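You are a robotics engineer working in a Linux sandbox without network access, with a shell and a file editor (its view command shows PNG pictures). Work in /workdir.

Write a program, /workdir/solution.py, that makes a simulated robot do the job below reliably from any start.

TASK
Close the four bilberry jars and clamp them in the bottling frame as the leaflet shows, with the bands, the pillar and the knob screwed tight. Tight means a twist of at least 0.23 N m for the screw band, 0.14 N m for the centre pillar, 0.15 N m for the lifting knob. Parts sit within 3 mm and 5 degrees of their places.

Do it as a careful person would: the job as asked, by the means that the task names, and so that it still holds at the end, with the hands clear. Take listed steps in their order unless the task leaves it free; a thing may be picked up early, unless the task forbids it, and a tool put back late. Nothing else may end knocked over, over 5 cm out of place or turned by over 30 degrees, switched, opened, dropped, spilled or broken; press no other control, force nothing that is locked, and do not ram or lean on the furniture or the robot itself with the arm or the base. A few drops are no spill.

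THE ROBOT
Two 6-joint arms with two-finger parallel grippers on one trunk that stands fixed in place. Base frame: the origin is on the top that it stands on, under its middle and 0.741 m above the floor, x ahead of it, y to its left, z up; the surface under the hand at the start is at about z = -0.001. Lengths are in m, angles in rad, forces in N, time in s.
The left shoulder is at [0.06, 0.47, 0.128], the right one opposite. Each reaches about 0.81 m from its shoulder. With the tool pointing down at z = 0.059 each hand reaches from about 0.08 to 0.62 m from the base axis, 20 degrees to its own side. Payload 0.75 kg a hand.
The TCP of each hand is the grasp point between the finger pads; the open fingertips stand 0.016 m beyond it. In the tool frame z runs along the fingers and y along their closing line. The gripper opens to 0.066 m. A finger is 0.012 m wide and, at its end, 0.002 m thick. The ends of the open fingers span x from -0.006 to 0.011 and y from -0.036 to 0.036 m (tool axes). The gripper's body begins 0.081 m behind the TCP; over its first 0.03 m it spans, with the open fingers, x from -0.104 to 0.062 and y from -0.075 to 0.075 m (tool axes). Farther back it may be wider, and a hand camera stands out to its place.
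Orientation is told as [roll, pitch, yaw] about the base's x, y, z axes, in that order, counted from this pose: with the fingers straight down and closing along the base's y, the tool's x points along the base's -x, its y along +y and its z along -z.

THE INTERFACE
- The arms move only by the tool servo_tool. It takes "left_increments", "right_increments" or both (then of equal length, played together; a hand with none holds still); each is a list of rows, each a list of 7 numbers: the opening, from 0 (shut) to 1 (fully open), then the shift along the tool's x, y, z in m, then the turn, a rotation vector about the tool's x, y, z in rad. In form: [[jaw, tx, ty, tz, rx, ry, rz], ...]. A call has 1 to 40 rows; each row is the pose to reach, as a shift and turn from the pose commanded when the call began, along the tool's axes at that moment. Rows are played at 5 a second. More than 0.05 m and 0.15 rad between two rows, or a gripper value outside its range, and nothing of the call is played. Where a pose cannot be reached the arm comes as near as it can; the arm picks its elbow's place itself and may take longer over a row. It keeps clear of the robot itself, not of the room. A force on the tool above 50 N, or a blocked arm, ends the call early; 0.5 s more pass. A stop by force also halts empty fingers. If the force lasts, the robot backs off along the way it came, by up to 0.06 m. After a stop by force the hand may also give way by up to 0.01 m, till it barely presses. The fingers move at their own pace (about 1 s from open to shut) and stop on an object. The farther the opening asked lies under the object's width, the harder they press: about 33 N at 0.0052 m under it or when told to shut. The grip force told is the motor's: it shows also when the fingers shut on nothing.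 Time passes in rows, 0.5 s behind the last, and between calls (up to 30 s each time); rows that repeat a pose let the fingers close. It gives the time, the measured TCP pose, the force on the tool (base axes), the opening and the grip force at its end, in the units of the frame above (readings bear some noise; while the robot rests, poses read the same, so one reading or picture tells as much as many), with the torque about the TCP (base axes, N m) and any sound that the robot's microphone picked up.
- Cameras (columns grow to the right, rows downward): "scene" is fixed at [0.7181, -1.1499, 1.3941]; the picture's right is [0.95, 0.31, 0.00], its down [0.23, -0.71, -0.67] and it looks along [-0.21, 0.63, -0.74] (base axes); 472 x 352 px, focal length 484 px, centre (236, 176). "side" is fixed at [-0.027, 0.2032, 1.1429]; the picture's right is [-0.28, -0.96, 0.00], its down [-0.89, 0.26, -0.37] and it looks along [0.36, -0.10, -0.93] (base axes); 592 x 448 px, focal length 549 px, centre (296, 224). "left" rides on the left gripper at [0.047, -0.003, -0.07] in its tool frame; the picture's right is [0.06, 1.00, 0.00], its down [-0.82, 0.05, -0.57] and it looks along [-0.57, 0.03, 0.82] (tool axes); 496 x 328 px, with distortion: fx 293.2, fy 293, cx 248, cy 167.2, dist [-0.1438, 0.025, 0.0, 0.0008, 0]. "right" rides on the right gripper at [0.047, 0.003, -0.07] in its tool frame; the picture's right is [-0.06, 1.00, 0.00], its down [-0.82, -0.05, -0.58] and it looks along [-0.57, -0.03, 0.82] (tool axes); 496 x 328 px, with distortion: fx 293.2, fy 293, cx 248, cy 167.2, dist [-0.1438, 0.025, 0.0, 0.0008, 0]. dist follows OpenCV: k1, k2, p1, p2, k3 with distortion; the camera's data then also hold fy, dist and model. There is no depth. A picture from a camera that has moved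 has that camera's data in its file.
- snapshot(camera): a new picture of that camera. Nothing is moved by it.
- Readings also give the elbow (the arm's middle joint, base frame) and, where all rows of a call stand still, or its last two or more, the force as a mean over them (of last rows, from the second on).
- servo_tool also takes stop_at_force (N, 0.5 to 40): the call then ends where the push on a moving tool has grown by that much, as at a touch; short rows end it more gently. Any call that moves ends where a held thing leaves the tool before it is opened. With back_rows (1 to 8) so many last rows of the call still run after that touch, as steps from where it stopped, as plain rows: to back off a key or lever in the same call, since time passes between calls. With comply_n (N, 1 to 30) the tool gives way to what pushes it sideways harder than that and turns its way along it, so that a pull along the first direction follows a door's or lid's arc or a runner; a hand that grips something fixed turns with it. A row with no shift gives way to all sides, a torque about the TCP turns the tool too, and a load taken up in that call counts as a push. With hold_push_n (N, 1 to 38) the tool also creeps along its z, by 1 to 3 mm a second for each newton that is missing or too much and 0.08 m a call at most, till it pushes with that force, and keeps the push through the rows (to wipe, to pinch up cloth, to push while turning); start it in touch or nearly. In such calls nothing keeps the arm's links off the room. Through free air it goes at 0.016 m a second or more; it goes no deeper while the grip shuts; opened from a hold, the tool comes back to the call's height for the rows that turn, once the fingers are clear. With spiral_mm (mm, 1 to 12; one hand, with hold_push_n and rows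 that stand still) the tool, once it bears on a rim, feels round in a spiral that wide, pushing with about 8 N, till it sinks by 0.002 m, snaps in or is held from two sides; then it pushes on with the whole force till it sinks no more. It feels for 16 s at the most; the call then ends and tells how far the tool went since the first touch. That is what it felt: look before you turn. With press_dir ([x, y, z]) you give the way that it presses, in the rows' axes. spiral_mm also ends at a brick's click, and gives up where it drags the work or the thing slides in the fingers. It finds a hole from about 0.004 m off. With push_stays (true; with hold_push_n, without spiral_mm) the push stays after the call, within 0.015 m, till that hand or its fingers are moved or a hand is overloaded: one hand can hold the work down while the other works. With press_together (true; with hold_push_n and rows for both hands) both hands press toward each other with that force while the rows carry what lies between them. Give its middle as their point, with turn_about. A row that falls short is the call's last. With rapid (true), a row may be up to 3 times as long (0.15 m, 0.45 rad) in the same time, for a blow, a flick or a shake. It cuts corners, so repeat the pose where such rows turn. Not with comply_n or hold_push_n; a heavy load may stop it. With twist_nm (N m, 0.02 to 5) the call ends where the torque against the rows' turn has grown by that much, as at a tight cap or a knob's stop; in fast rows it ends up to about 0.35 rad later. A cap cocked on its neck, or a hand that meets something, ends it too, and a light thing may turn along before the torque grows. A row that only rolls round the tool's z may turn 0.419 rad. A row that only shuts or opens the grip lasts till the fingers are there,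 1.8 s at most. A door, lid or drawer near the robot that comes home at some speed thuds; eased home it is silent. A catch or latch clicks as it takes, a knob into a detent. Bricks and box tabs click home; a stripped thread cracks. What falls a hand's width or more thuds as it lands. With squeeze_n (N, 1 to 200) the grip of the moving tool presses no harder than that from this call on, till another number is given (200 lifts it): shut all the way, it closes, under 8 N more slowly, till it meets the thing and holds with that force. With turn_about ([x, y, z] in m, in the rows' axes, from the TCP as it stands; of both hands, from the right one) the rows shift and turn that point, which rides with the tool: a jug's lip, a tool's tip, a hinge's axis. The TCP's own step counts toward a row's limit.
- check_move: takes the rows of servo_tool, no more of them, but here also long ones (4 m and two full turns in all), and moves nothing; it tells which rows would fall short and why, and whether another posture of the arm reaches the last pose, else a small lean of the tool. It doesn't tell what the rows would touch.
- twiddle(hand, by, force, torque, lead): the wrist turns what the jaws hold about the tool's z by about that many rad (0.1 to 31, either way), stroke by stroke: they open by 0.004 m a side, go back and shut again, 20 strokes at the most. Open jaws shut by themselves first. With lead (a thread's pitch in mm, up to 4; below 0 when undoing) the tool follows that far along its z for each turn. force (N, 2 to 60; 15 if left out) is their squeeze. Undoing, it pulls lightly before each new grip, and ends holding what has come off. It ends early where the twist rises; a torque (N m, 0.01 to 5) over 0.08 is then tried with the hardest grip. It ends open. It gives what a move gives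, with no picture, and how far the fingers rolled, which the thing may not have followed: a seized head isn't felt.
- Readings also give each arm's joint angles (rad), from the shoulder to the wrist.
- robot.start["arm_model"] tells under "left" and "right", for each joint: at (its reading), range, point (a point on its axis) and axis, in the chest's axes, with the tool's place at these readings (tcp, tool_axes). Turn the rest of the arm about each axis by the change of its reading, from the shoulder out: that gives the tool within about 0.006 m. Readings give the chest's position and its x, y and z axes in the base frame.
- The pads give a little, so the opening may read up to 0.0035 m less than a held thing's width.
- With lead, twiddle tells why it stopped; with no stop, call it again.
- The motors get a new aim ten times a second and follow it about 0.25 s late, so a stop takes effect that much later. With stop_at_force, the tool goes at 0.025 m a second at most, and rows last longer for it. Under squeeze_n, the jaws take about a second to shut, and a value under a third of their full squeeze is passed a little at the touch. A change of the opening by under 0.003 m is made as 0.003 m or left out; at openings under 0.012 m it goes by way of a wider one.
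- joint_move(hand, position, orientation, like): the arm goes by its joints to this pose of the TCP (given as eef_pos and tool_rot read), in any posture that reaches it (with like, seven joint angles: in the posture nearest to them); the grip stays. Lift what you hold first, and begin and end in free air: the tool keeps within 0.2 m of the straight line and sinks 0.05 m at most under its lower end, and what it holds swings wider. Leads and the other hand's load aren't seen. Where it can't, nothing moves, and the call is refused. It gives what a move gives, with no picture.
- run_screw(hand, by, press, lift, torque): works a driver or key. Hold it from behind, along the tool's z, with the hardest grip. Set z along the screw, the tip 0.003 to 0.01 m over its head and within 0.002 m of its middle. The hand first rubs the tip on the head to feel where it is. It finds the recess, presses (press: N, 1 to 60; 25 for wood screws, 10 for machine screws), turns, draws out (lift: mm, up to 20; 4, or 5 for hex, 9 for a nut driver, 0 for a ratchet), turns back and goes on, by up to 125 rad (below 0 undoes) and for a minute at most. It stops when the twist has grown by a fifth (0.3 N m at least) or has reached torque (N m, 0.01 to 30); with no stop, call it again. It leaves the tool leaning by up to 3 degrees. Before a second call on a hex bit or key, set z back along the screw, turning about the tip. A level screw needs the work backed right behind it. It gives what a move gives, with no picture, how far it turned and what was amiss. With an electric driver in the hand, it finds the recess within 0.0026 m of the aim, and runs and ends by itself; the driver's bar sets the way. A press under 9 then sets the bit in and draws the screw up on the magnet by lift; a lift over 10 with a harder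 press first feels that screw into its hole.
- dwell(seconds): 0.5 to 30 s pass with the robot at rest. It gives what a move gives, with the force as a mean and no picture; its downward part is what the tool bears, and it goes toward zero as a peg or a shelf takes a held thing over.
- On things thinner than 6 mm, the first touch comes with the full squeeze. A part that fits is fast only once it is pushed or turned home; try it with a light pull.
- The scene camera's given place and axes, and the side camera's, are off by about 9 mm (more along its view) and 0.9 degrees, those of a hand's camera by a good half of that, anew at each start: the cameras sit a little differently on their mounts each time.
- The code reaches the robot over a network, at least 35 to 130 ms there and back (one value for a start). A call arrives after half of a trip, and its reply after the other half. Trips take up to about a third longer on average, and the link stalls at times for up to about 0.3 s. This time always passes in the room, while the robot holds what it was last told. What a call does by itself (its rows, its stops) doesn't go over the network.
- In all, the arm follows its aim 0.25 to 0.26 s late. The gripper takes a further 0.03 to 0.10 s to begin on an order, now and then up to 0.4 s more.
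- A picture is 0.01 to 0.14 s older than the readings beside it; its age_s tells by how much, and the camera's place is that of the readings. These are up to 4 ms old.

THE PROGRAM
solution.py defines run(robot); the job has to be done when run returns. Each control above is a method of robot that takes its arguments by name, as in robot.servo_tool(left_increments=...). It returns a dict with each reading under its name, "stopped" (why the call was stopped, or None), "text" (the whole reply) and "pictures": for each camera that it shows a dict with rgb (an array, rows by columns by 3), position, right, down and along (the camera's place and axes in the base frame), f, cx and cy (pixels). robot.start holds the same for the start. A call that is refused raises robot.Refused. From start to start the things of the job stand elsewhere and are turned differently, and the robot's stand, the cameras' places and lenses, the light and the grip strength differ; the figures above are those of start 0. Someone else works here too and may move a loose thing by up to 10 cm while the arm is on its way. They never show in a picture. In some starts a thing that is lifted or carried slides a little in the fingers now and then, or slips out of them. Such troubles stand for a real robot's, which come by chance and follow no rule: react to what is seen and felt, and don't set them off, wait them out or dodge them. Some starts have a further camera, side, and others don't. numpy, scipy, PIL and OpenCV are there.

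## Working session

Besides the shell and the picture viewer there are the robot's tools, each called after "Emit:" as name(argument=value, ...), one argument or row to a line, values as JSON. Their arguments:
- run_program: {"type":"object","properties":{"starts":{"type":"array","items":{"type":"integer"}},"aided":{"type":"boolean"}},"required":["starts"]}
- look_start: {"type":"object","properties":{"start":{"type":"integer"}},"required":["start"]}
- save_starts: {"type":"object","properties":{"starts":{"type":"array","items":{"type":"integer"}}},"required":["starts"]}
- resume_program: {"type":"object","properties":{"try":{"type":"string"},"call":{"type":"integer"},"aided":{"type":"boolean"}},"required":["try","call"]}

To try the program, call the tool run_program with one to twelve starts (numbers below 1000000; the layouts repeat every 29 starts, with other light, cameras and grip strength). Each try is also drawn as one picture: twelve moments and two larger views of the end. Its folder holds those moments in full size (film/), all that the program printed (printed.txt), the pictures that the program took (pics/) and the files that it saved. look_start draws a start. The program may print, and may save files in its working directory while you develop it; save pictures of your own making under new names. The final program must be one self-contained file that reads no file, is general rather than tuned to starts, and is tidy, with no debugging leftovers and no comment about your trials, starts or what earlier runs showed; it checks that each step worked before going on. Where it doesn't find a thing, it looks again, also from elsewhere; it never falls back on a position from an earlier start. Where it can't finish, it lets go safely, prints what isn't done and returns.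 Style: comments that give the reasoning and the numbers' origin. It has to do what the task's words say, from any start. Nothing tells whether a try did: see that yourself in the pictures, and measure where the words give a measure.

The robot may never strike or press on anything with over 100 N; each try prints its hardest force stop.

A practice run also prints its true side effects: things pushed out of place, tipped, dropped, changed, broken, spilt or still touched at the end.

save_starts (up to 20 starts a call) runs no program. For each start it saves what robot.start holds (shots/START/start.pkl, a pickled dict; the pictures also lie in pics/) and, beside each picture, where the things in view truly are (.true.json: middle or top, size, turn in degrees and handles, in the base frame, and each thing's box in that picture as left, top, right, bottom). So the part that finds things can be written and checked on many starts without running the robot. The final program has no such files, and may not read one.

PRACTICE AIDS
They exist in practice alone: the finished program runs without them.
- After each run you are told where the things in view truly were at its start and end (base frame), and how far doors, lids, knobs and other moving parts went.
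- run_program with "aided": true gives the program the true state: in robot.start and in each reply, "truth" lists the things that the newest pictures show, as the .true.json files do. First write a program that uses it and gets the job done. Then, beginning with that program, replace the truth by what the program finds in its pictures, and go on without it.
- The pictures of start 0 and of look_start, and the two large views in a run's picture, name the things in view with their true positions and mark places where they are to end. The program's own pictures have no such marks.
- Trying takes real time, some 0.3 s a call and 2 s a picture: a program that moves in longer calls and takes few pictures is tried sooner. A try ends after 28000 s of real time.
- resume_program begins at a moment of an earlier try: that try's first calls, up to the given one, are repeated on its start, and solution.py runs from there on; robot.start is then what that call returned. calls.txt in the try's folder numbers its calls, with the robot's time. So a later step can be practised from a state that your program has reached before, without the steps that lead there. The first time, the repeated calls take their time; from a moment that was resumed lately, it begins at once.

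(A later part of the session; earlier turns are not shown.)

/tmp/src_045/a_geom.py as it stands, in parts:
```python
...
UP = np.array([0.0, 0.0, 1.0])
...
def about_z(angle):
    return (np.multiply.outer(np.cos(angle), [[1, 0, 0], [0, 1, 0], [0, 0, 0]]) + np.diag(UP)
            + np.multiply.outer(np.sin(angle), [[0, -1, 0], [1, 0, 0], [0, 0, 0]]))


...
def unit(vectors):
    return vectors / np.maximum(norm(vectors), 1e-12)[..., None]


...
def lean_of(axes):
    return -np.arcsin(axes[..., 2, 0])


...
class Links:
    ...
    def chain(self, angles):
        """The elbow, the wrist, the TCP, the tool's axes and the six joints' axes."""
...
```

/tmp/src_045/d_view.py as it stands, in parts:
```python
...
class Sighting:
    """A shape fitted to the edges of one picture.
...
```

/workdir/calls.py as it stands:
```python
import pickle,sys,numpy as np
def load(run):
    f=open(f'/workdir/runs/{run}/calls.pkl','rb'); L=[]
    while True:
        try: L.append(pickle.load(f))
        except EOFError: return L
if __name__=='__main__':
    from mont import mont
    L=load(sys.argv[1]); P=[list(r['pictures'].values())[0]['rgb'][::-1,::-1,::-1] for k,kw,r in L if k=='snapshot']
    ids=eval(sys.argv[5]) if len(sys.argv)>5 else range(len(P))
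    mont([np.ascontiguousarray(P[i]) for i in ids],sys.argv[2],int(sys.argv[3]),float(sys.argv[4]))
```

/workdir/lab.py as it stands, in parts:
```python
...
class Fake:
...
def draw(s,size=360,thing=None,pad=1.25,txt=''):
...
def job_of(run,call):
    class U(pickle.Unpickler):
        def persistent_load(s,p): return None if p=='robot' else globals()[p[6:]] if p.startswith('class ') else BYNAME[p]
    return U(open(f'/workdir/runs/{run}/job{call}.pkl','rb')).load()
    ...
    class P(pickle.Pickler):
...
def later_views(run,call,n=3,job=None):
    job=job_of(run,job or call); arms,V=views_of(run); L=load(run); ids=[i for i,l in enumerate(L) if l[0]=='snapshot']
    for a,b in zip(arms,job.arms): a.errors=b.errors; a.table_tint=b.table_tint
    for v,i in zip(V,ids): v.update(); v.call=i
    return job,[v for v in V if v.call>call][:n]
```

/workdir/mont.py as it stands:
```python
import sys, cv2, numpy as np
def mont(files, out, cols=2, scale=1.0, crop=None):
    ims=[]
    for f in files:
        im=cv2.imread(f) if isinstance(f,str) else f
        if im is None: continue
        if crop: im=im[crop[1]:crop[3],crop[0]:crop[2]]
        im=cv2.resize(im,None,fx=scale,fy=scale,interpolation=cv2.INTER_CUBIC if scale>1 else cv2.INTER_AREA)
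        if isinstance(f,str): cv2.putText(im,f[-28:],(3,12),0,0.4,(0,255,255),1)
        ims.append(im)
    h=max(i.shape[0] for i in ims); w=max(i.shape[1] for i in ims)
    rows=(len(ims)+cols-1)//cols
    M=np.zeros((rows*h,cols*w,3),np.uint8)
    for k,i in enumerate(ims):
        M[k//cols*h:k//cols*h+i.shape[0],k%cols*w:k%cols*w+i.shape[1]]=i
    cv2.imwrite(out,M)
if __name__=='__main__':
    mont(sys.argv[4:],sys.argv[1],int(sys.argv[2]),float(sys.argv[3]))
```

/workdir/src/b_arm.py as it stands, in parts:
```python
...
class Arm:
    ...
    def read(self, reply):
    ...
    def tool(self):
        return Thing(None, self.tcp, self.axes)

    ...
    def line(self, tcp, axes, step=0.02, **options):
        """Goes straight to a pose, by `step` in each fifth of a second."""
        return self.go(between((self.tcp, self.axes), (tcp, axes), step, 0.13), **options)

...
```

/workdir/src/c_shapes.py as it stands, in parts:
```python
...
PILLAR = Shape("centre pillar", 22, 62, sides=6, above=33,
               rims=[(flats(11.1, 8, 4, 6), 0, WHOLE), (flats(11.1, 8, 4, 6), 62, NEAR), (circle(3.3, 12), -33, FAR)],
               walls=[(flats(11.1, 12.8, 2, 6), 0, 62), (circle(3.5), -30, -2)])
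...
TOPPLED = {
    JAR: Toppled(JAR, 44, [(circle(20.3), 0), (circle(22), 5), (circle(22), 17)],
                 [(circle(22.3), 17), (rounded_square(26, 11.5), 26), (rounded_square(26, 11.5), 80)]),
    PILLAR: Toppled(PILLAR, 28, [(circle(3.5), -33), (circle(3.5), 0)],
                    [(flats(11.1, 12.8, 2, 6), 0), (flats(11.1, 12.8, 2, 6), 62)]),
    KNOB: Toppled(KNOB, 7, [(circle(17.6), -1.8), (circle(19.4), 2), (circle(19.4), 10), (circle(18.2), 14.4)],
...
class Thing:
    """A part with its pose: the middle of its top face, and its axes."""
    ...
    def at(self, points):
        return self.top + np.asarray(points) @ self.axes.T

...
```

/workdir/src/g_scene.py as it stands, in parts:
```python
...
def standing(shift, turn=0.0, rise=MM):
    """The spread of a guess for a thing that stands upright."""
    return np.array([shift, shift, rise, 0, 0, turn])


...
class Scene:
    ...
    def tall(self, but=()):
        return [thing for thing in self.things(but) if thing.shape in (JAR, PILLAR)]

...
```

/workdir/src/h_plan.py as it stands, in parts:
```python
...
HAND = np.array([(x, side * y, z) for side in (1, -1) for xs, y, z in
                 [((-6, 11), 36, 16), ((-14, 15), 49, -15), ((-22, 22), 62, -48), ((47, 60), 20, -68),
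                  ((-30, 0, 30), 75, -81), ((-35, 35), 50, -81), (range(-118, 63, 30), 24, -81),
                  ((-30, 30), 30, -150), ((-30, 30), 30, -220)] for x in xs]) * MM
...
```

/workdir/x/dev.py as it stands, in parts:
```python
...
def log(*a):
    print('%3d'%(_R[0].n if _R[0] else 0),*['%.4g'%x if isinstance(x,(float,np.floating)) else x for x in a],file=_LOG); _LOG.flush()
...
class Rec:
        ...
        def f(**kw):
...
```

Emit:
run_program(
  starts=[1,5,9,15,17,19,22,25],
  aided=true,
)

```text
start 1: the program ran to its end; ended at 704 s after 352 calls; force stops 1, the hardest at 63 N; side effects: none; picture: runs/048_start1/film.png
truly, at the start (base frame, m): bottling frame middle [0.236, 0.095, 0.018], turned -171.0 degrees; bilberry jar middle [0.396, 0.354, 0.036], turned -115.0 degrees; sealing ring middle [0.233, -0.083, 0.021], turned -97.0 degrees; glass disc middle [0.119, -0.07, 0.001], turned 112.0 degrees; bilberry jar middle [0.195, 0.328, 0.036], turned 53.0 degrees; sealing ring middle [0.306, -0.092, 0.021], turned -97.0 degrees; glass disc middle [0.213, -0.21, 0.001], turned -129.0 degrees; bilberry jar middle [0.509, 0.389, 0.036], turned 122.0 degrees; sealing ring middle [0.38, -0.1, 0.021], turned -97.0 degrees; glass disc middle [0.482, -0.021, 0.001], turned -20.0 degrees; bilberry jar middle [0.429, 0.221, 0.036], turned 69.0 degrees; sealing ring middle [0.453, -0.109, 0.021], turned -97.0 degrees; glass disc middle [0.399, -0.357, 0.001], turned -169.0 degrees; keeper plate middle [0.522, 0.566, 0.006], turned -168.0 degrees; screw band middle [0.321, -0.183, 0.005], turned -98.0 degrees; screw band middle [0.249, -0.342, 0.005], turned -133.0 degrees
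truly, at the end (base frame, m): bottling frame middle [0.235, 0.096, 0.018], turned -171.0 degrees; bilberry jar middle [0.396, 0.354, 0.036], turned -115.0 degrees; sealing ring middle [0.233, -0.083, 0.021], turned -97.0 degrees; glass disc middle [0.119, -0.07, 0.001], turned 112.0 degrees; bilberry jar middle [0.189, 0.032, 0.043], turned -170.0 degrees; sealing ring middle [0.306, -0.092, 0.021], turned -97.0 degrees; glass disc middle [0.213, -0.21, 0.001], turned -129.0 degrees; bilberry jar middle [0.509, 0.389, 0.036], turned 122.0 degrees; sealing ring middle [0.38, -0.1, 0.021], turned -97.0 degrees; glass disc middle [0.482, -0.021, 0.001], turned -20.0 degrees; bilberry jar middle [0.429, 0.221, 0.036], turned 69.0 degrees; sealing ring middle [0.453, -0.109, 0.021], turned -97.0 degrees; glass disc middle [0.399, -0.357, 0.001], turned -169.0 degrees; keeper plate middle [0.234, 0.096, 0.104], turned 82.0 degrees; screw band middle [0.321, -0.183, 0.005], turned -98.0 degrees; screw band middle [0.249, -0.342, 0.005], turned -133.0 degrees

start 5: the program ran to its end; ended at 716 s after 345 calls; force stops 0; side effects: none; picture: runs/048_start5/film.png
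truly, at the start (base frame, m): bottling frame middle [0.293, 0.127, 0.015], turned -95.0 degrees; bilberry jar middle [0.117, 0.165, 0.033], turned 148.0 degrees; sealing ring middle [0.221, -0.027, 0.018], turned -93.0 degrees; glass disc middle [0.522, -0.206, -0.002], turned 57.0 degrees; bilberry jar middle [0.334, 0.405, 0.033], turned 160.0 degrees; sealing ring middle [0.295, -0.031, 0.018], turned -93.0 degrees; glass disc middle [0.265, -0.114, -0.002], turned 140.0 degrees; bilberry jar middle [0.131, -0.06, 0.033], turned 126.0 degrees; sealing ring middle [0.369, -0.035, 0.018], turned -93.0 degrees; glass disc middle [0.332, -0.339, -0.002], turned 1.0 degrees; bilberry jar middle [0.404, 0.321, 0.033], turned 90.0 degrees; sealing ring middle [0.443, -0.039, 0.018], turned -93.0 degrees; glass disc middle [0.278, -0.249, -0.002], turned -2.0 degrees; keeper plate middle [0.321, 0.606, 0.003], turned -132.0 degrees; screw band middle [0.45, -0.335, 0.002], turned -58.0 degrees; screw band middle [0.158, -0.187, 0.002], turned -45.0 degrees
truly, at the end (base frame, m): bottling frame middle [0.292, 0.127, 0.015], turned -95.0 degrees; bilberry jar middle [0.117, 0.165, 0.033], turned 148.0 degrees; sealing ring middle [0.221, -0.027, 0.018], turned -93.0 degrees; glass disc middle [0.522, -0.206, -0.002], turned 57.0 degrees; bilberry jar middle [0.159, 0.361, 0.033], turned 91.0 degrees; sealing ring middle [0.295, -0.031, 0.018], turned -93.0 degrees; glass disc middle [0.265, -0.114, -0.002], turned 140.0 degrees; bilberry jar middle [0.131, -0.06, 0.033], turned 126.0 degrees; sealing ring middle [0.369, -0.035, 0.018], turned -93.0 degrees; glass disc middle [0.332, -0.339, -0.002], turned 1.0 degrees; bilberry jar middle [0.419, 0.314, 0.033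], turned 96.0 degrees; sealing ring middle [0.443, -0.039, 0.018], turned -93.0 degrees; glass disc middle [0.278, -0.249, -0.002], turned -2.0 degrees; keeper plate middle [0.292, 0.126, 0.101], turned 143.0 degrees; screw band middle [0.45, -0.335, 0.002], turned -58.0 degrees; screw band middle [0.158, -0.187, 0.002], turned -45.0 degrees

start 9: the program ran to its end; ended at 649 s after 323 calls; force stops 0; side effects: none; picture: runs/048_start9/film.png
truly, at the start (base frame, m): bottling frame middle [0.314, 0.012, 0.022], turned -99.0 degrees; bilberry jar middle [0.102, 0.042, 0.04], turned -26.0 degrees; sealing ring middle [0.232, -0.125, 0.025], turned -101.0 degrees; glass disc middle [0.122, -0.066, 0.005], turned -58.0 degrees; bilberry jar middle [0.357, 0.255, 0.04], turned 126.0 degrees; sealing ring middle [0.305, -0.139, 0.025], turned -101.0 degrees; glass disc middle [0.107, -0.15, 0.005], turned 136.0 degrees; bilberry jar middle [0.49, 0.11, 0.04], turned 101.0 degrees; sealing ring middle [0.377, -0.153, 0.025], turned -101.0 degrees; glass disc middle [0.307, -0.393, 0.005], turned 152.0 degrees; bilberry jar middle [0.582, 0.316, 0.04], turned 166.0 degrees; sealing ring middle [0.45, -0.168, 0.025], turned -101.0 degrees; glass disc middle [0.482, -0.048, 0.005], turned -27.0 degrees; keeper plate middle [0.353, 0.434, 0.01], turned -100.0 degrees; screw band middle [0.035, -0.226, 0.009], turned 52.0 degrees; screw band middle [0.301, -0.263, 0.009], turned -180.0 degrees
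truly, at the end (base frame, m): bottling frame middle [0.313, 0.014, 0.022], turned -99.0 degrees; bilberry jar middle [0.102, 0.042, 0.04], turned -26.0 degrees; sealing ring middle [0.232, -0.125, 0.025], turned -101.0 degrees; glass disc middle [0.122, -0.066, 0.005], turned -58.0 degrees; bilberry jar middle [0.249, -0.032, 0.047], turned -9.0 degrees; sealing ring middle [0.305, -0.139, 0.025], turned -101.0 degrees; glass disc middle [0.107, -0.15, 0.005], turned 136.0 degrees; bilberry jar middle [0.49, 0.11, 0.04], turned 101.0 degrees; sealing ring middle [0.377, -0.153, 0.025], turned -101.0 degrees; glass disc middle [0.307, -0.393, 0.005], turned 152.0 degrees; bilberry jar middle [0.582, 0.316, 0.04], turned 166.0 degrees; sealing ring middle [0.45, -0.168, 0.025], turned -101.0 degrees; glass disc middle [0.482, -0.048, 0.005], turned -27.0 degrees; keeper plate middle [0.313, 0.015, 0.108], turned 171.0 degrees; screw band middle [0.035, -0.226, 0.009], turned 52.0 degrees; screw band middle [0.301, -0.263, 0.009], turned -180.0 degrees

start 15: the program ran to its end; ended at 658 s after 318 calls; force stops 3, the hardest at 75 N; side effects: none; picture: runs/048_start15/film.png
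truly, at the start (base frame, m): bottling frame middle [0.365, 0.107, 0.021], turned -86.0 degrees; bilberry jar middle [0.158, 0.12, 0.039], turned 123.0 degrees; sealing ring middle [0.316, -0.062, 0.024], turned -90.0 degrees; glass disc middle [0.531, 0.142, 0.004], turned -40.0 degrees; bilberry jar middle [0.269, 0.319, 0.039], turned 117.0 degrees; sealing ring middle [0.39, -0.062, 0.024], turned -90.0 degrees; glass disc middle [0.222, -0.059, 0.004], turned -86.0 degrees; bilberry jar middle [0.163, 0.364, 0.039], turned -174.0 degrees; sealing ring middle [0.464, -0.062, 0.024], turned -90.0 degrees; glass disc middle [0.214, 0.035, 0.004], turned 113.0 degrees; bilberry jar middle [0.432, 0.301, 0.039], turned -171.0 degrees; sealing ring middle [0.538, -0.062, 0.024], turned -90.0 degrees; glass disc middle [0.468, -0.236, 0.004], turned -3.0 degrees; keeper plate middle [0.463, 0.505, 0.009], turned 55.0 degrees; screw band middle [0.288, -0.315, 0.008], turned -60.0 degrees; screw band middle [0.215, -0.153, 0.008], turned -46.0 degrees
truly, at the end (base frame, m): bottling frame middle [0.365, 0.107, 0.021], turned -86.0 degrees; bilberry jar middle [0.158, 0.12, 0.039], turned 123.0 degrees; sealing ring middle [0.316, -0.062, 0.024], turned -90.0 degrees; glass disc middle [0.531, 0.142, 0.004], turned -40.0 degrees; bilberry jar middle [0.268, 0.319, 0.039], turned 117.0 degrees; sealing ring middle [0.39, -0.062, 0.024], turned -90.0 degrees; glass disc middle [0.222, -0.059, 0.004], turned -86.0 degrees; bilberry jar middle [0.163, 0.364, 0.039], turned -174.0 degrees; sealing ring middle [0.464, -0.062, 0.024], turned -90.0 degrees; glass disc middle [0.214, 0.035, 0.004], turned 113.0 degrees; bilberry jar middle [0.015, 0.195, 0.039], turned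 90.0 degrees; sealing ring middle [0.538, -0.062, 0.024], turned -90.0 degrees; glass disc middle [0.468, -0.236, 0.004], turned -3.0 degrees; keeper plate middle [0.366, 0.108, 0.043], turned 10.0 degrees; screw band middle [0.288, -0.315, 0.008], turned -60.0 degrees; screw band middle [0.215, -0.153, 0.008], turned -46.0 degrees

start 17: the program ran to its end; ended at 463 s after 236 calls; force stops 9, the hardest at 77 N; side effects: none; picture: runs/048_start17/film.png
truly, at the start (base frame, m): bottling frame middle [0.346, 0.07, 0.018], turned -84.0 degrees; bilberry jar middle [0.153, 0.311, 0.036], turned -141.0 degrees; sealing ring middle [0.316, -0.137, 0.021], turned -92.0 degrees; glass disc middle [0.179, 0.146, 0.001], turned -1.0 degrees; bilberry jar middle [0.553, 0.392, 0.036], turned -137.0 degrees; sealing ring middle [0.39, -0.139, 0.021], turned -92.0 degrees; glass disc middle [0.389, -0.241, 0.001], turned 32.0 degrees; bilberry jar middle [0.516, 0.031, 0.036], turned 36.0 degrees; sealing ring middle [0.464, -0.141, 0.021], turned -92.0 degrees; glass disc middle [0.429, -0.315, 0.001], turned 65.0 degrees; bilberry jar middle [0.315, 0.274, 0.036], turned 62.0 degrees; sealing ring middle [0.538, -0.143, 0.021], turned -92.0 degrees; glass disc middle [0.214, -0.209, 0.001], turned 157.0 degrees; keeper plate middle [0.294, 0.59, 0.006], turned -81.0 degrees; screw band middle [0.197, -0.334, 0.005], turned -2.0 degrees; screw band middle [0.101, -0.072, 0.005], turned -111.0 degrees
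truly, at the end (base frame, m): bottling frame middle [0.347, 0.07, 0.018], turned -84.0 degrees; bilberry jar middle [0.204, 0.168, 0.036], turned -109.0 degrees; sealing ring middle [0.316, -0.137, 0.021], turned -92.0 degrees; glass disc middle [0.175, 0.126, 0.001], turned -33.0 degrees; bilberry jar middle [0.553, 0.392, 0.036], turned -137.0 degrees; sealing ring middle [0.39, -0.139, 0.021], turned -92.0 degrees; glass disc middle [0.389, -0.241, 0.001], turned 32.0 degrees; bilberry jar middle [0.516, 0.031, 0.036], turned 36.0 degrees; sealing ring middle [0.464, -0.141, 0.021], turned -92.0 degrees; glass disc middle [0.429, -0.315, 0.001], turned 65.0 degrees; bilberry jar middle [0.317, 0.28, 0.036], turned 67.0 degrees; sealing ring middle [0.538, -0.143, 0.021], turned -92.0 degrees; glass disc middle [0.214, -0.209, 0.001], turned 157.0 degrees; keeper plate middle [0.346, 0.07, 0.04], turned -172.0 degrees; screw band middle [0.197, -0.334, 0.005], turned -2.0 degrees; screw band middle [0.101, -0.072, 0.005], turned -111.0 degrees

start 19: the program ran to its end; ended at 964 s after 470 calls; force stops 0; side effects: none; picture: runs/048_start19/film.png
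truly, at the start (base frame, m): bottling frame middle [0.318, 0.051, 0.02], turned -79.0 degrees; bilberry jar middle [0.106, 0.032, 0.037], turned -140.0 degrees; sealing ring middle [0.305, -0.105, 0.023], turned -81.0 degrees; glass disc middle [0.548, -0.157, 0.003], turned 21.0 degrees; bilberry jar middle [0.087, 0.237, 0.037], turned -114.0 degrees; sealing ring middle [0.379, -0.093, 0.023], turned -81.0 degrees; glass disc middle [0.13, -0.051, 0.003], turned 43.0 degrees; bilberry jar middle [0.455, 0.145, 0.037], turned 79.0 degrees; sealing ring middle [0.452, -0.082, 0.023], turned -81.0 degrees; glass disc middle [0.193, -0.281, 0.003], turned 113.0 degrees; bilberry jar middle [0.18, 0.197, 0.037], turned -86.0 degrees; sealing ring middle [0.525, -0.071, 0.023], turned -81.0 degrees; glass disc middle [0.509, -0.296, 0.003], turned -89.0 degrees; keeper plate middle [0.36, 0.575, 0.008], turned 170.0 degrees; screw band middle [0.276, -0.379, 0.007], turned 3.0 degrees; screw band middle [0.552, -0.367, 0.007], turned 9.0 degrees
truly, at the end (base frame, m): bottling frame middle [0.319, 0.05, 0.02], turned -80.0 degrees; bilberry jar middle [0.106, 0.032, 0.037], turned -140.0 degrees; sealing ring middle [0.305, -0.105, 0.023], turned -81.0 degrees; glass disc middle [0.548, -0.157, 0.003], turned 21.0 degrees; bilberry jar middle [0.274, -0.015, 0.044], turned 10.0 degrees; sealing ring middle [0.379, -0.093, 0.023], turned -81.0 degrees; glass disc middle [0.13, -0.051, 0.003], turned 43.0 degrees; bilberry jar middle [0.455, 0.145, 0.037], turned 79.0 degrees; sealing ring middle [0.452, -0.082, 0.023], turned -81.0 degrees; glass disc middle [0.193, -0.281, 0.003], turned 113.0 degrees; bilberry jar middle [0.18, 0.197, 0.037], turned -86.0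 degrees; sealing ring middle [0.525, -0.071, 0.023], turned -81.0 degrees; glass disc middle [0.509, -0.296, 0.003], turned -89.0 degrees; keeper plate middle [0.317, 0.639, 0.008], turned 170.0 degrees; screw band middle [0.276, -0.379, 0.007], turned 3.0 degrees; screw band middle [0.552, -0.367, 0.007], turned 9.0 degrees

start 22: the program ran to its end; ended at 652 s after 319 calls; force stops 1, the hardest at 51 N; side effects: none; picture: runs/048_start22/film.png
truly, at the start (base frame, m): bottling frame middle [0.373, 0.03, 0.017], turned -94.0 degrees; bilberry jar middle [0.166, 0.078, 0.035], turned 36.0 degrees; sealing ring middle [0.323, -0.142, 0.02], turned -90.0 degrees; glass disc middle [0.181, -0.028, 0.0], turned -107.0 degrees; bilberry jar middle [0.28, 0.303, 0.035], turned -34.0 degrees; sealing ring middle [0.397, -0.141, 0.02], turned -90.0 degrees; glass disc middle [0.367, -0.22, 0.0], turned 107.0 degrees; bilberry jar middle [0.504, 0.243, 0.035], turned 14.0 degrees; sealing ring middle [0.471, -0.141, 0.02], turned -90.0 degrees; glass disc middle [0.576, -0.22, 0.0], turned -111.0 degrees; bilberry jar middle [0.415, 0.247, 0.035], turned -6.0 degrees; sealing ring middle [0.545, -0.141, 0.02], turned -90.0 degrees; glass disc middle [0.554, 0.042, 0.0], turned 94.0 degrees; keeper plate middle [0.435, 0.518, 0.005], turned 73.0 degrees; screw band middle [0.256, -0.369, 0.004], turned 68.0 degrees; screw band middle [0.096, -0.063, 0.004], turned 5.0 degrees
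truly, at the end (base frame, m): bottling frame middle [0.373, 0.03, 0.017], turned -94.0 degrees; bilberry jar middle [0.166, 0.078, 0.035], turned 36.0 degrees; sealing ring middle [0.323, -0.142, 0.02], turned -90.0 degrees; glass disc middle [0.181, -0.028, 0.0], turned -107.0 degrees; bilberry jar middle [0.226, 0.186, 0.02], turned 120.0 degrees; sealing ring middle [0.397, -0.141, 0.02], turned -90.0 degrees; glass disc middle [0.367, -0.22, 0.0], turned 107.0 degrees; bilberry jar middle [0.504, 0.243, 0.035], turned 14.0 degrees; sealing ring middle [0.471, -0.141, 0.02], turned -90.0 degrees; glass disc middle [0.576, -0.22, 0.0], turned -111.0 degrees; bilberry jar middle [0.415, 0.247, 0.035], turned -6.0 degrees; sealing ring middle [0.545, -0.141, 0.02], turned -90.0 degrees; glass disc middle [0.554, 0.042, 0.0], turned 94.0 degrees; keeper plate middle [0.373, 0.031, 0.039], turned 15.0 degrees; screw band middle [0.256, -0.369, 0.004], turned 68.0 degrees; screw band middle [0.096, -0.063, 0.004], turned 5.0 degrees

start 25: the program ran to its end; ended at 630 s after 317 calls; force stops 0; side effects: none; picture: runs/048_start25/film.png
truly, at the start (base frame, m): bottling frame middle [0.358, 0.054, 0.02], turned -90.0 degrees; bilberry jar middle [0.309, 0.239, 0.037], turned 173.0 degrees; sealing ring middle [0.294, -0.12, 0.023], turned -89.0 degrees; glass disc middle [0.148, -0.168, 0.003], turned 137.0 degrees; bilberry jar middle [0.152, 0.361, 0.037], turned 134.0 degrees; sealing ring middle [0.368, -0.118, 0.023], turned -89.0 degrees; glass disc middle [0.191, 0.004, 0.003], turned -137.0 degrees; bilberry jar middle [0.509, 0.14, 0.037], turned 115.0 degrees; sealing ring middle [0.442, -0.117, 0.023], turned -89.0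 degrees; glass disc middle [0.673, -0.28, 0.003], turned 14.0 degrees; bilberry jar middle [0.445, 0.308, 0.037], turned -19.0 degrees; sealing ring middle [0.516, -0.115, 0.023], turned -89.0 degrees; glass disc middle [0.34, -0.228, 0.003], turned -70.0 degrees; keeper plate middle [0.439, 0.507, 0.008], turned -15.0 degrees; screw band middle [0.277, -0.397, 0.007], turned -72.0 degrees; screw band middle [0.503, -0.442, 0.007], turned -119.0 degrees
truly, at the end (base frame, m): bottling frame middle [0.358, 0.054, 0.02], turned -90.0 degrees; bilberry jar middle [0.302, 0.227, 0.037], turned 165.0 degrees; sealing ring middle [0.294, -0.12, 0.023], turned -89.0 degrees; glass disc middle [0.148, -0.168, 0.003], turned 137.0 degrees; bilberry jar middle [0.302, -0.003, 0.044], turned -180.0 degrees; sealing ring middle [0.368, -0.118, 0.023], turned -89.0 degrees; glass disc middle [0.191, 0.004, 0.003], turned -137.0 degrees; bilberry jar middle [0.51, 0.142, 0.037], turned 114.0 degrees; sealing ring middle [0.442, -0.117, 0.023], turned -89.0 degrees; glass disc middle [0.673, -0.28, 0.003], turned 14.0 degrees; bilberry jar middle [0.445, 0.308, 0.037], turned -19.0 degrees; sealing ring middle [0.516, -0.115, 0.023], turned -89.0 degrees; glass disc middle [0.34, -0.228, 0.003], turned -70.0 degrees; keeper plate middle [0.367, 0.068, 0.069], turned -104.0 degrees; screw band middle [0.277, -0.397, 0.007], turned -72.0 degrees; screw band middle [0.503, -0.442, 0.007], turned -119.0 degrees
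```

```bash
cd /workdir && cat > /tmp/top.py <<'E'
import glob,re,sys
n=lambda s:[float(x) for x in re.findall(r'-?\d+\.?\d*(?:e[-+]\d+)?',s)]
for d in sorted(glob.glob('runs/%s*'%sys.argv[1])):
    L=open(d+'/log.txt').read().split('\n'); o=[]
    for k,l in enumerate(L):
        c=l[:4].strip()
        if 'TOPPLE' in l: o.append('\n  T-'+l.split()[-2])
        if '=====' in l: v=n(l.split(' lean')[1]); o.append('|%s %s %.1f c%d'%(c,l.split(' lean')[0].split()[-2][:3],v[0],v[1]))
        if 'SEE' in l and ' take ' in l: o.append('%.2f'%n(l.split('sup')[1])[0])
        if '  shut' in l: o.append('w%.0f'%(n(l)[-2]*1e3))
        if 'LAID' in l: o.append('LAID'+c)
        if 'STOP' in l: o.append('<%s %s>'%(c,l.split('): ')[-1][:38]))
        if 'PUT' in l: o.append('PUT')
        if 'MISSED' in l: o.append('MISSED')
        if 'found' in l: o.append('f%.2f'%n(l)[1] if len(n(l))>2 else '')
        if 'SEARCH' in l: o.append('?')
        if 'TROUBLE' in l: o.append('[%s %s]'%(c,l.split('TROUBLE ')[1][-28:]))
        if 'FATAL' in l: o.append('FATAL '+c+' '+next((x for x in L[k+1:] if x and x[0]!=' '),'')[-45:])
    print(d[5:],' '.join(o))
E
python3 /tmp/top.py 048
```

```text
048_start1 f0.61 f0.60 f0.56 f0.38 f0.95 f0.88 f0.74 f0.69 f0.84 f0.82 f0.80 f0.70 f0.96 f0.96 f0.94 f0.92 f0.77 f0.82 f0.73 ? f0.78 
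  T-jar |57 jar 0.7 c19 0.86 0.78 w52 LAID76 |82 jar 0.7 c17 0.65 0.57 w52 |104 jar 0.0 c0 0.77 0.71 w52 PUT 
  T-pillar |131 pil 0.2 c1 0.86 0.72 w22 
  T-pillar |154 pil 0.7 c20 0.78 0.57 w22 LAID179 |187 pil 0.7 c23 0.60 0.82 w25 |210 pil 0.0 c0 0.74 0.69 w22 <263 the torque grew by the amount asked | > PUT |275 pla 0.0 c0 0.94 0.83 w30 PUT 
  T-knob |303 kno 0.7 c28 0.76 0.78 w38 LAID331 |337 kno 0.7 c26 0.76 0.59 <342 the force on the tool passed its limit> w0 [346 properly on the lifting knob]
048_start15 f0.80 f0.75 f0.70 f0.60 f0.95 f0.93 f0.89 f0.71 f0.80 f0.80 f0.80 f0.72 f0.97 f0.94 f0.93 f0.94 f0.74 f0.89 f0.90 ? f0.74 
  T-jar |57 jar 0.7 c23 0.84 0.77 w51 LAID78 |84 jar 0.7 c21 0.60 0.66 w51 |105 jar 0.0 c0 0.19 [107 the jar is not where it was] 
  T-pillar |107 pil 0.7 c31 0.82 0.58 w22 LAID127 |133 pil 0.0 c27 0.67 0.76 w25 |156 pil 0.7 c18 0.68 <159 the force on the tool passed its limit> <161 the force on the tool passed its limit> 0.68 <163 the force on the tool passed its limit> w0 [166 roperly on the centre pillar] |173 pla 0.0 c0 0.94 0.74 w29 [201 the keeper plate sits askew] 
  T-knob |201 kno 0.7 c26 0.77 0.90 w38 LAID220 |226 kno 0.2 c31 0.87 0.78 w38 |247 kno 0.7 c19 0.67 0.61 w38 |270 kno 0.0 c0 0.90 0.75 w39 FATAL 313 k: the lifting knob could not be screwed home
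048_start17 f0.77 f0.70 f0.69 f0.64 f0.93 f0.92 f0.86 f0.72 f0.83 f0.81 f0.76 f0.74 f0.94 f0.92 f0.95 f0.96 f0.74 f0.90 f0.93 
  T-jar |49 jar 0.7 c17 0.81 0.76 w52 LAID71 |77 jar 0.7 c25 0.62 0.66 w52 |99 jar 0.1 c0 0.15 [101 the jar is not where it was] 
  T-pillar |101 pil 0.7 c19 0.59 0.75 w22 <113 the force on the tool passed its limit> <115 the force on the tool passed its limit> <116 the force on the tool passed its limit> LAID121 |128 pil 0.0 c26 0.37 [130 re pillar needs another grip] |130 pil 0.0 c26 0.39 0.35 w25 |149 pil 0.7 c17 0.63 0.63 w25 <164 the force on the tool passed its limit> <166 the force on the tool passed its limit> <167 the force on the tool passed its limit> |172 pil 0.0 c0 0.22 [175 e pillar is not where it was] |177 pla 0.0 c0 0.93 0.91 w28 [204 per plate is not on its seat] 
  T-knob |204 kno 0.7 c22 0.79 0.90 w39 <218 the force on the tool passed its limit> <220 the force on the tool passed its limit> <221 the force on the tool passed its limit> LAID226 |233 kno 0.0 c26 0.19 [235 ing knob is not where it was]
048_start19 f0.78 f0.74 f0.74 f0.71 f0.94 f0.84 f0.83 f0.71 f0.95 f0.87 f0.86 f0.67 f0.95 f0.96 f0.92 f0.95 f0.73 f0.90 f0.91 
  T-jar |49 jar 0.7 c19 0.85 0.74 w52 LAID72 |78 jar 0.7 c25 0.60 0.73 w52 |98 jar 0.1 c0 0.72 0.80 w52 PUT 
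  T-pillar |132 pil 0.7 c28 0.67 0.62 w22 LAID153 |159 pil 0.0 c27 0.67 0.77 w25 |181 pil 0.7 c19 0.72 0.66 w25 |201 pil 0.0 c0 0.72 0.70 w22 <250 the torque grew by the amount asked | > PUT |265 pla 0.0 c0 0.93 0.12 [269 er plate is not where it was] 
  T-knob |273 kno 0.7 c19 0.89 0.85 w38 LAID293 |299 kno 0.0 c29 0.81 0.60 w39 |320 kno 0.7 c20 0.68 0.63 w38 |343 kno 0.0 c0 0.75 0.82 w38 MISSED MISSED MISSED <448 the torque grew by the amount asked | > PUT
048_start22 f0.78 f0.75 f0.71 f0.63 f0.90 f0.89 f0.73 f0.70 f0.92 f0.89 f0.84 f0.83 f0.93 f0.96 f0.95 f0.92 f0.66 f0.89 f0.79 
  T-jar |49 jar 0.7 c19 0.87 0.80 w52 LAID72 |78 jar 0.7 c18 0.69 0.16 [82 the jar is not where it was] 
  T-pillar |86 pil 0.7 c20 0.67 0.63 w21 <103 the force on the tool passed its limit> LAID108 |115 pil 0.7 c19 0.32 [117 re pillar needs another grip] |117 pil 0.0 c26 0.35 0.35 w25 |137 pil 0.7 c18 0.56 0.76 w0 [147 roperly on the centre pillar] |153 pla 0.1 c0 0.94 0.89 w29 [181 per plate is not on its seat] 
  T-knob |181 kno 0.7 c20 0.82 0.81 w39 LAID203 |209 kno 0.0 c27 0.77 0.75 w38 |229 kno 0.7 c18 0.59 0.63 w38 |249 kno 0.0 c1 0.90 0.81 w38 |269 kno 0.0 c4 0.88 0.81 w38 FATAL 314 k: the lifting knob could not be screwed home
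048_start25 f0.76 f0.76 f0.64 f0.59 f0.94 f0.89 f0.86 f0.82 f0.84 f0.77 f0.72 f0.70 f0.95 f0.93 f0.94 f0.95 f0.72 f0.90 f0.87 ? f0.73 
  T-jar |57 jar 0.7 c18 0.87 0.78 w52 LAID80 |86 jar 0.0 c26 0.64 0.65 w52 |106 jar 0.7 c18 0.64 0.65 w52 |127 jar 0.1 c0 0.79 0.71 w52 PUT 
  T-pillar |155 pil 0.7 c32 0.73 0.86 w29 FATAL 167 s did not close properly on the centre pillar 
  T-else |173 pla 0.1 c0 0.92 0.88 w28 [201 per plate is not on its seat] 
  T-knob |201 kno 0.7 c29 0.93 0.88 w39 LAID223 |229 kno 0.0 c31 0.93 0.70 w38 |250 kno 0.7 c21 0.88 0.56 w38 |270 kno 0.0 c0 0.85 0.76 w39 FATAL 312 k: the lifting knob could not be screwed home
048_start5 f0.76 f0.75 f0.72 f0.67 f0.96 f0.95 f0.95 f0.92 f0.82 f0.82 f0.80 f0.74 f0.96 f0.92 f0.94 f0.93 f0.73 f0.90 f0.90 
  T-jar |49 jar 0.7 c19 0.80 0.79 w52 LAID71 |77 jar 0.0 c25 0.68 0.78 w52 |96 jar 0.7 c17 0.64 0.69 w52 |116 jar 0.0 c0 0.84 0.18 [120 the jar is not where it was] 
  T-pillar |124 pil 0.7 c33 0.83 0.58 w22 LAID145 |151 pil 0.7 c17 0.50 0.63 w25 |173 pil 0.0 c0 0.80 0.77 w22 <225 the torque grew by the amount asked | > PUT |238 pla 0.0 c0 0.93 0.87 w28 PUT 
  T-knob |266 kno 0.0 c10 0.85 0.82 w38 
  T-knob |297 kno 0.7 c19 0.84 0.80 w38 LAID317 |323 kno 0.0 c27 0.93 0.69 w38 |342 kno 0.7 c18 0.10 [344 ing knob is not where it was]
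048_start9 f0.74 f0.72 f0.64 f0.63 f0.95 f0.84 f0.83 f0.85 f0.87 f0.75 f0.72 f0.61 f0.94 f0.95 f0.94 f0.96 f0.69 f0.93 f0.88 
  T-jar |49 jar 0.7 c19 0.76 0.82 w52 LAID71 |77 jar 0.7 c18 0.62 0.64 w52 |97 jar 0.1 c0 0.81 0.76 w52 PUT 
  T-pillar |128 pil 0.7 c29 0.79 0.54 w22 LAID150 |156 pil 0.7 c19 0.72 0.65 w25 |176 pil 0.0 c0 0.76 0.70 w22 <226 the torque grew by the amount asked | > PUT |238 pla 0.1 c0 0.92 0.97 w30 PUT 
  T-knob |267 kno 0.7 c23 0.87 0.90 w38 LAID285 |291 kno 0.7 c19 0.60 0.56 w38 |314 kno 0.0 c0 0.82 0.10 [318 ing knob is not where it was]
```

```bash
cd /workdir && sed -i "s/if 'found' in l:/if 'found' in l and int(c or 0)>60:/" /tmp/top.py && cat > /tmp/a.py <<'E'
from lab import *
for st,calls in ((1,[342]),(15,[159,161,163]),(17,[113,115,164,166,218,220]),(22,[103,142])):
    run='048_start%d'%st; f=sorted(glob.glob('runs/%s/job*.pkl'%run))[0]; job=job_of(run,int(f.split('job')[1][:-4])); L=load(run); sc=job.scene
    for c in calls:
        k,kw,r=L[c]; a=job.arms['right_increments' in kw]; a.read(r); P=a.tool.at(HAND); i=P[6:,2].argmin()+6
        wr=a.links.chain(a.angles)[1]; F=a.force; M=a.moment; off=np.cross(F,M)/(F@F)
        print(st,c,a.name,'q',a.angles,'tcp',((a.tcp-sc.table*UP)*1e3).round(),'lean %.2f'%lean_of(a.axes),'F',F.round(),'line(tool)',((wr+off-a.read_pose[0])@a.read_pose[1]*1e3).round(),unit(F)@a.read_pose[1])
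E
python3 - < /tmp/a.py; grep -E "^(11[0-7]) " runs/048_start17/log.txt | cut -c1-220;  grep -E "^(13[89]|14[0-4]) " runs/048_start22/log.txt | cut -c1-160
```

```text
1 342 left q [-0.5   0.34  1.97 -0.6   1.18 -0.74] tcp [246. 251.  56.] lean -0.63 F [-4.  2. -0.] line(tool) [  13.   12. -246.] [0.48 0.81 0.34]
15 159 left q [-1.48  0.38  1.85  0.05  1.61  0.12] tcp [ 87. 246.  72.] lean -0.65 F [0. 2. 1.] line(tool) [  41.  -23. -299.] [0.93 0.12 0.36]
15 161 left q [-1.48  0.38  1.85  0.05  1.6   0.15] tcp [ 87. 245.  70.] lean -0.64 F [ 2. -0.  1.] line(tool) [ -29.  -42. -273.] [ 0.25  0.79 -0.55]
15 163 left q [-1.47  0.37  1.86  0.04  1.57  0.19] tcp [ 87. 243.  69.] lean -0.61 F [0. 1. 0.] line(tool) [  92.  -23. -365.] [0.87 0.21 0.45]
17 113 left q [-1.34  0.39  1.96  0.38  1.54 -2.81] tcp [179. 292.  71.] lean 0.84 F [1. 0. 3.] line(tool) [  72.   15. -291.] [-0.75 -0.21 -0.63]
17 115 left q [-1.34  0.39  1.96  0.38  1.54 -2.8 ] tcp [179. 292.  70.] lean 0.83 F [ 0. -2.  3.] line(tool) [ 105.    7. -238.] [-0.32 -0.18 -0.93]
17 164 left q [-0.81  0.46  1.77 -0.48  1.65  2.68] tcp [164. 227.  95.] lean 0.88 F [0. 1. 3.] line(tool) [  37.    3. -235.] [-0.67 -0.2  -0.72]
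17 166 left q [-0.81  0.46  1.78 -0.49  1.65  2.68] tcp [164. 227.  95.] lean 0.88 F [1. 1. 4.] line(tool) [  37.  -23. -229.] [-0.67 -0.16 -0.72]
17 218 left q [-0.84  0.49  1.78 -0.46  1.59  2.81] tcp [165. 223.  79.] lean 0.83 F [-1.  1. -2.] line(tool) [ -82.  -65. -188.] [ 0.33 -0.26  0.91]
17 220 left q [-0.83  0.49  1.78 -0.47  1.58  2.85] tcp [165. 221.  77.] lean 0.81 F [-2.  0.  1.] line(tool) [ -47.   34. -346.] [-0.93  0.16  0.33]
22 103 left q [-1.06  0.58  1.74  0.49  1.55 -2.68] tcp [281. 270.  54.] lean 0.86 F [ 0. -3.  6.] line(tool) [  50.   34. -224.] [-0.34 -0.16 -0.93]
22 142 left q [-1.08  0.58  1.68 -0.24  1.55 -0.29] tcp [154. 204.  40.] lean -0.65 F [-0. -3. 42.] line(tool) [ -20.   39. -219.] [ 0.61 -0.06 -0.79]
110   shut [ 0.13 -0.46 -1.02] [-4.  1.  0.] 0.0217 20.4
113    [servo_tool] stopped in row 6 (left hand): the force on the tool passed its limit at 77 N (the readings are from after the stop) | STOP
115    [servo_tool] stopped in row 3 (left hand): the force on the tool passed its limit at 71 N (the readings are from after the stop) | STOP
116    [servo_tool] stopped in row 7 (left hand): the force on the tool passed its limit at 63 N (the readings are from after the stop) | STOP
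116     centre [-5.16 18.21]
117     centre [ 1.88 -3.42]
117   pose [-19.47 -11.76  47.09] tilt [-13. 193.] F [-2.  5. 23.] w 0.0217
117   pose [-19.47 -11.76  47.09] tilt [-13. 193.] F [-2.  5. 23.] w 0.0217
139 SEE 10 take centre pillar sup 0.56 seen 1.00 d [-15.94  -1.05 -11.96] [ 3.98 -0.01 -4.99]
141 SEE 11 take centre pillar sup 0.76 seen 0.97 d [-2.26  0.41 -2.11] [-1.14  0.    1.42]
142     centre [-3.77  5.74]
143     centre [ 1.7  -1.87]
144     centre [0.73 0.21]
```

```bash
cd /workdir && awk '$1>343' runs/048_start19/log.txt | grep -E "pose|STIR|MISSED|SEE|SCREWED" | uniq | cut -c1-110 | sed 's/tilt.*//' | tr '\n' ' ' | tr -s ' '; cat > /tmp/a.py <<'E'
from lab import *
import re
n=lambda s:[float(x) for x in re.findall(r'-?\d+\.?\d*(?:e[-+]\d+)?',s)]
D=[]; ims=[]
for d in sorted(glob.glob('runs/048*')):
    for l in open(d+'/log.txt'):
        if 'LAID' in l:
            v=n(l); D.append((d[5:],int(v[0]),l.split('LAID ')[1].split(' [')[0],np.array(v[1:4])/1e3,v[4]))
pickle.dump(D,open('/tmp/laid.pkl','wb'))
for run,call,name,top,yaw in D:
    if 'pillar' not in name: continue
    job,V=later_views(run,call); sc=job.scene
    for v in V[:3]:
        s=Sighting(v,Thing(TOPPLED[PILLAR],top,about_z(yaw)),standing(.006,.2),sc.tall()); ims.append(draw(s,210,pad=1.5,txt=run[9:]))
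cv2.imwrite('/tmp/o.png',np.hstack([np.vstack(ims[i:i+3]) for i in range(0,len(ims),3)]))
E
python3 - < /tmp/a.py
```

```text
345 SEE 31 take lifting knob sup 0.75 seen 1.00 d [ 2.2 -6.31 0.37] [0. 0. 0.] 347 SEE 32 take lifting knob sup 0.82 seen 1.00 d [ 0.63 -0.08 0.16] [0. 0. 0.] 356 SEE 33 held lifting knob sup 0.81 seen 0.83 d [ 1.14 0.25 -3.92] [-4.46 43.63 0.41] 356 SEE 34 frame bottling frame sup 0.91 seen 0.52 d [-0.04 0.16 -0.02] [-0.39 -0.33 -1.35] 356 SEE 35 target centre pillar sup 0.70 seen 0.33 d [-0. -0.28 -0.08] [0. 0. 0.] 360 pose [-0.51 -0.97 2.05] 368 pose [ 0.43 -0.75 11.17] 368 STIR 0.004 369 pose [-1.39 -0.2 9.42] 369 MISSED 374 pose [-0.33 -0.41 9.22] 374 MISSED 379 pose [ 0.01 0.16 11.06] 379 STIR 0.004 381 pose [ 0.72 -0.06 11.17] 381 STIR 0.006 382 pose [ 0.27 0.8 11.16] 382 STIR 0.008 384 pose [ 0.88 -1.19 10.97] 384 MISSED 391 pose [-0.68 -0.44 10.24] 391 STIR 0.004 392 pose [-0.66 -1.18 7.58] 464 SCREWED lifting knob 37.7 0.2838 0.3199 
```

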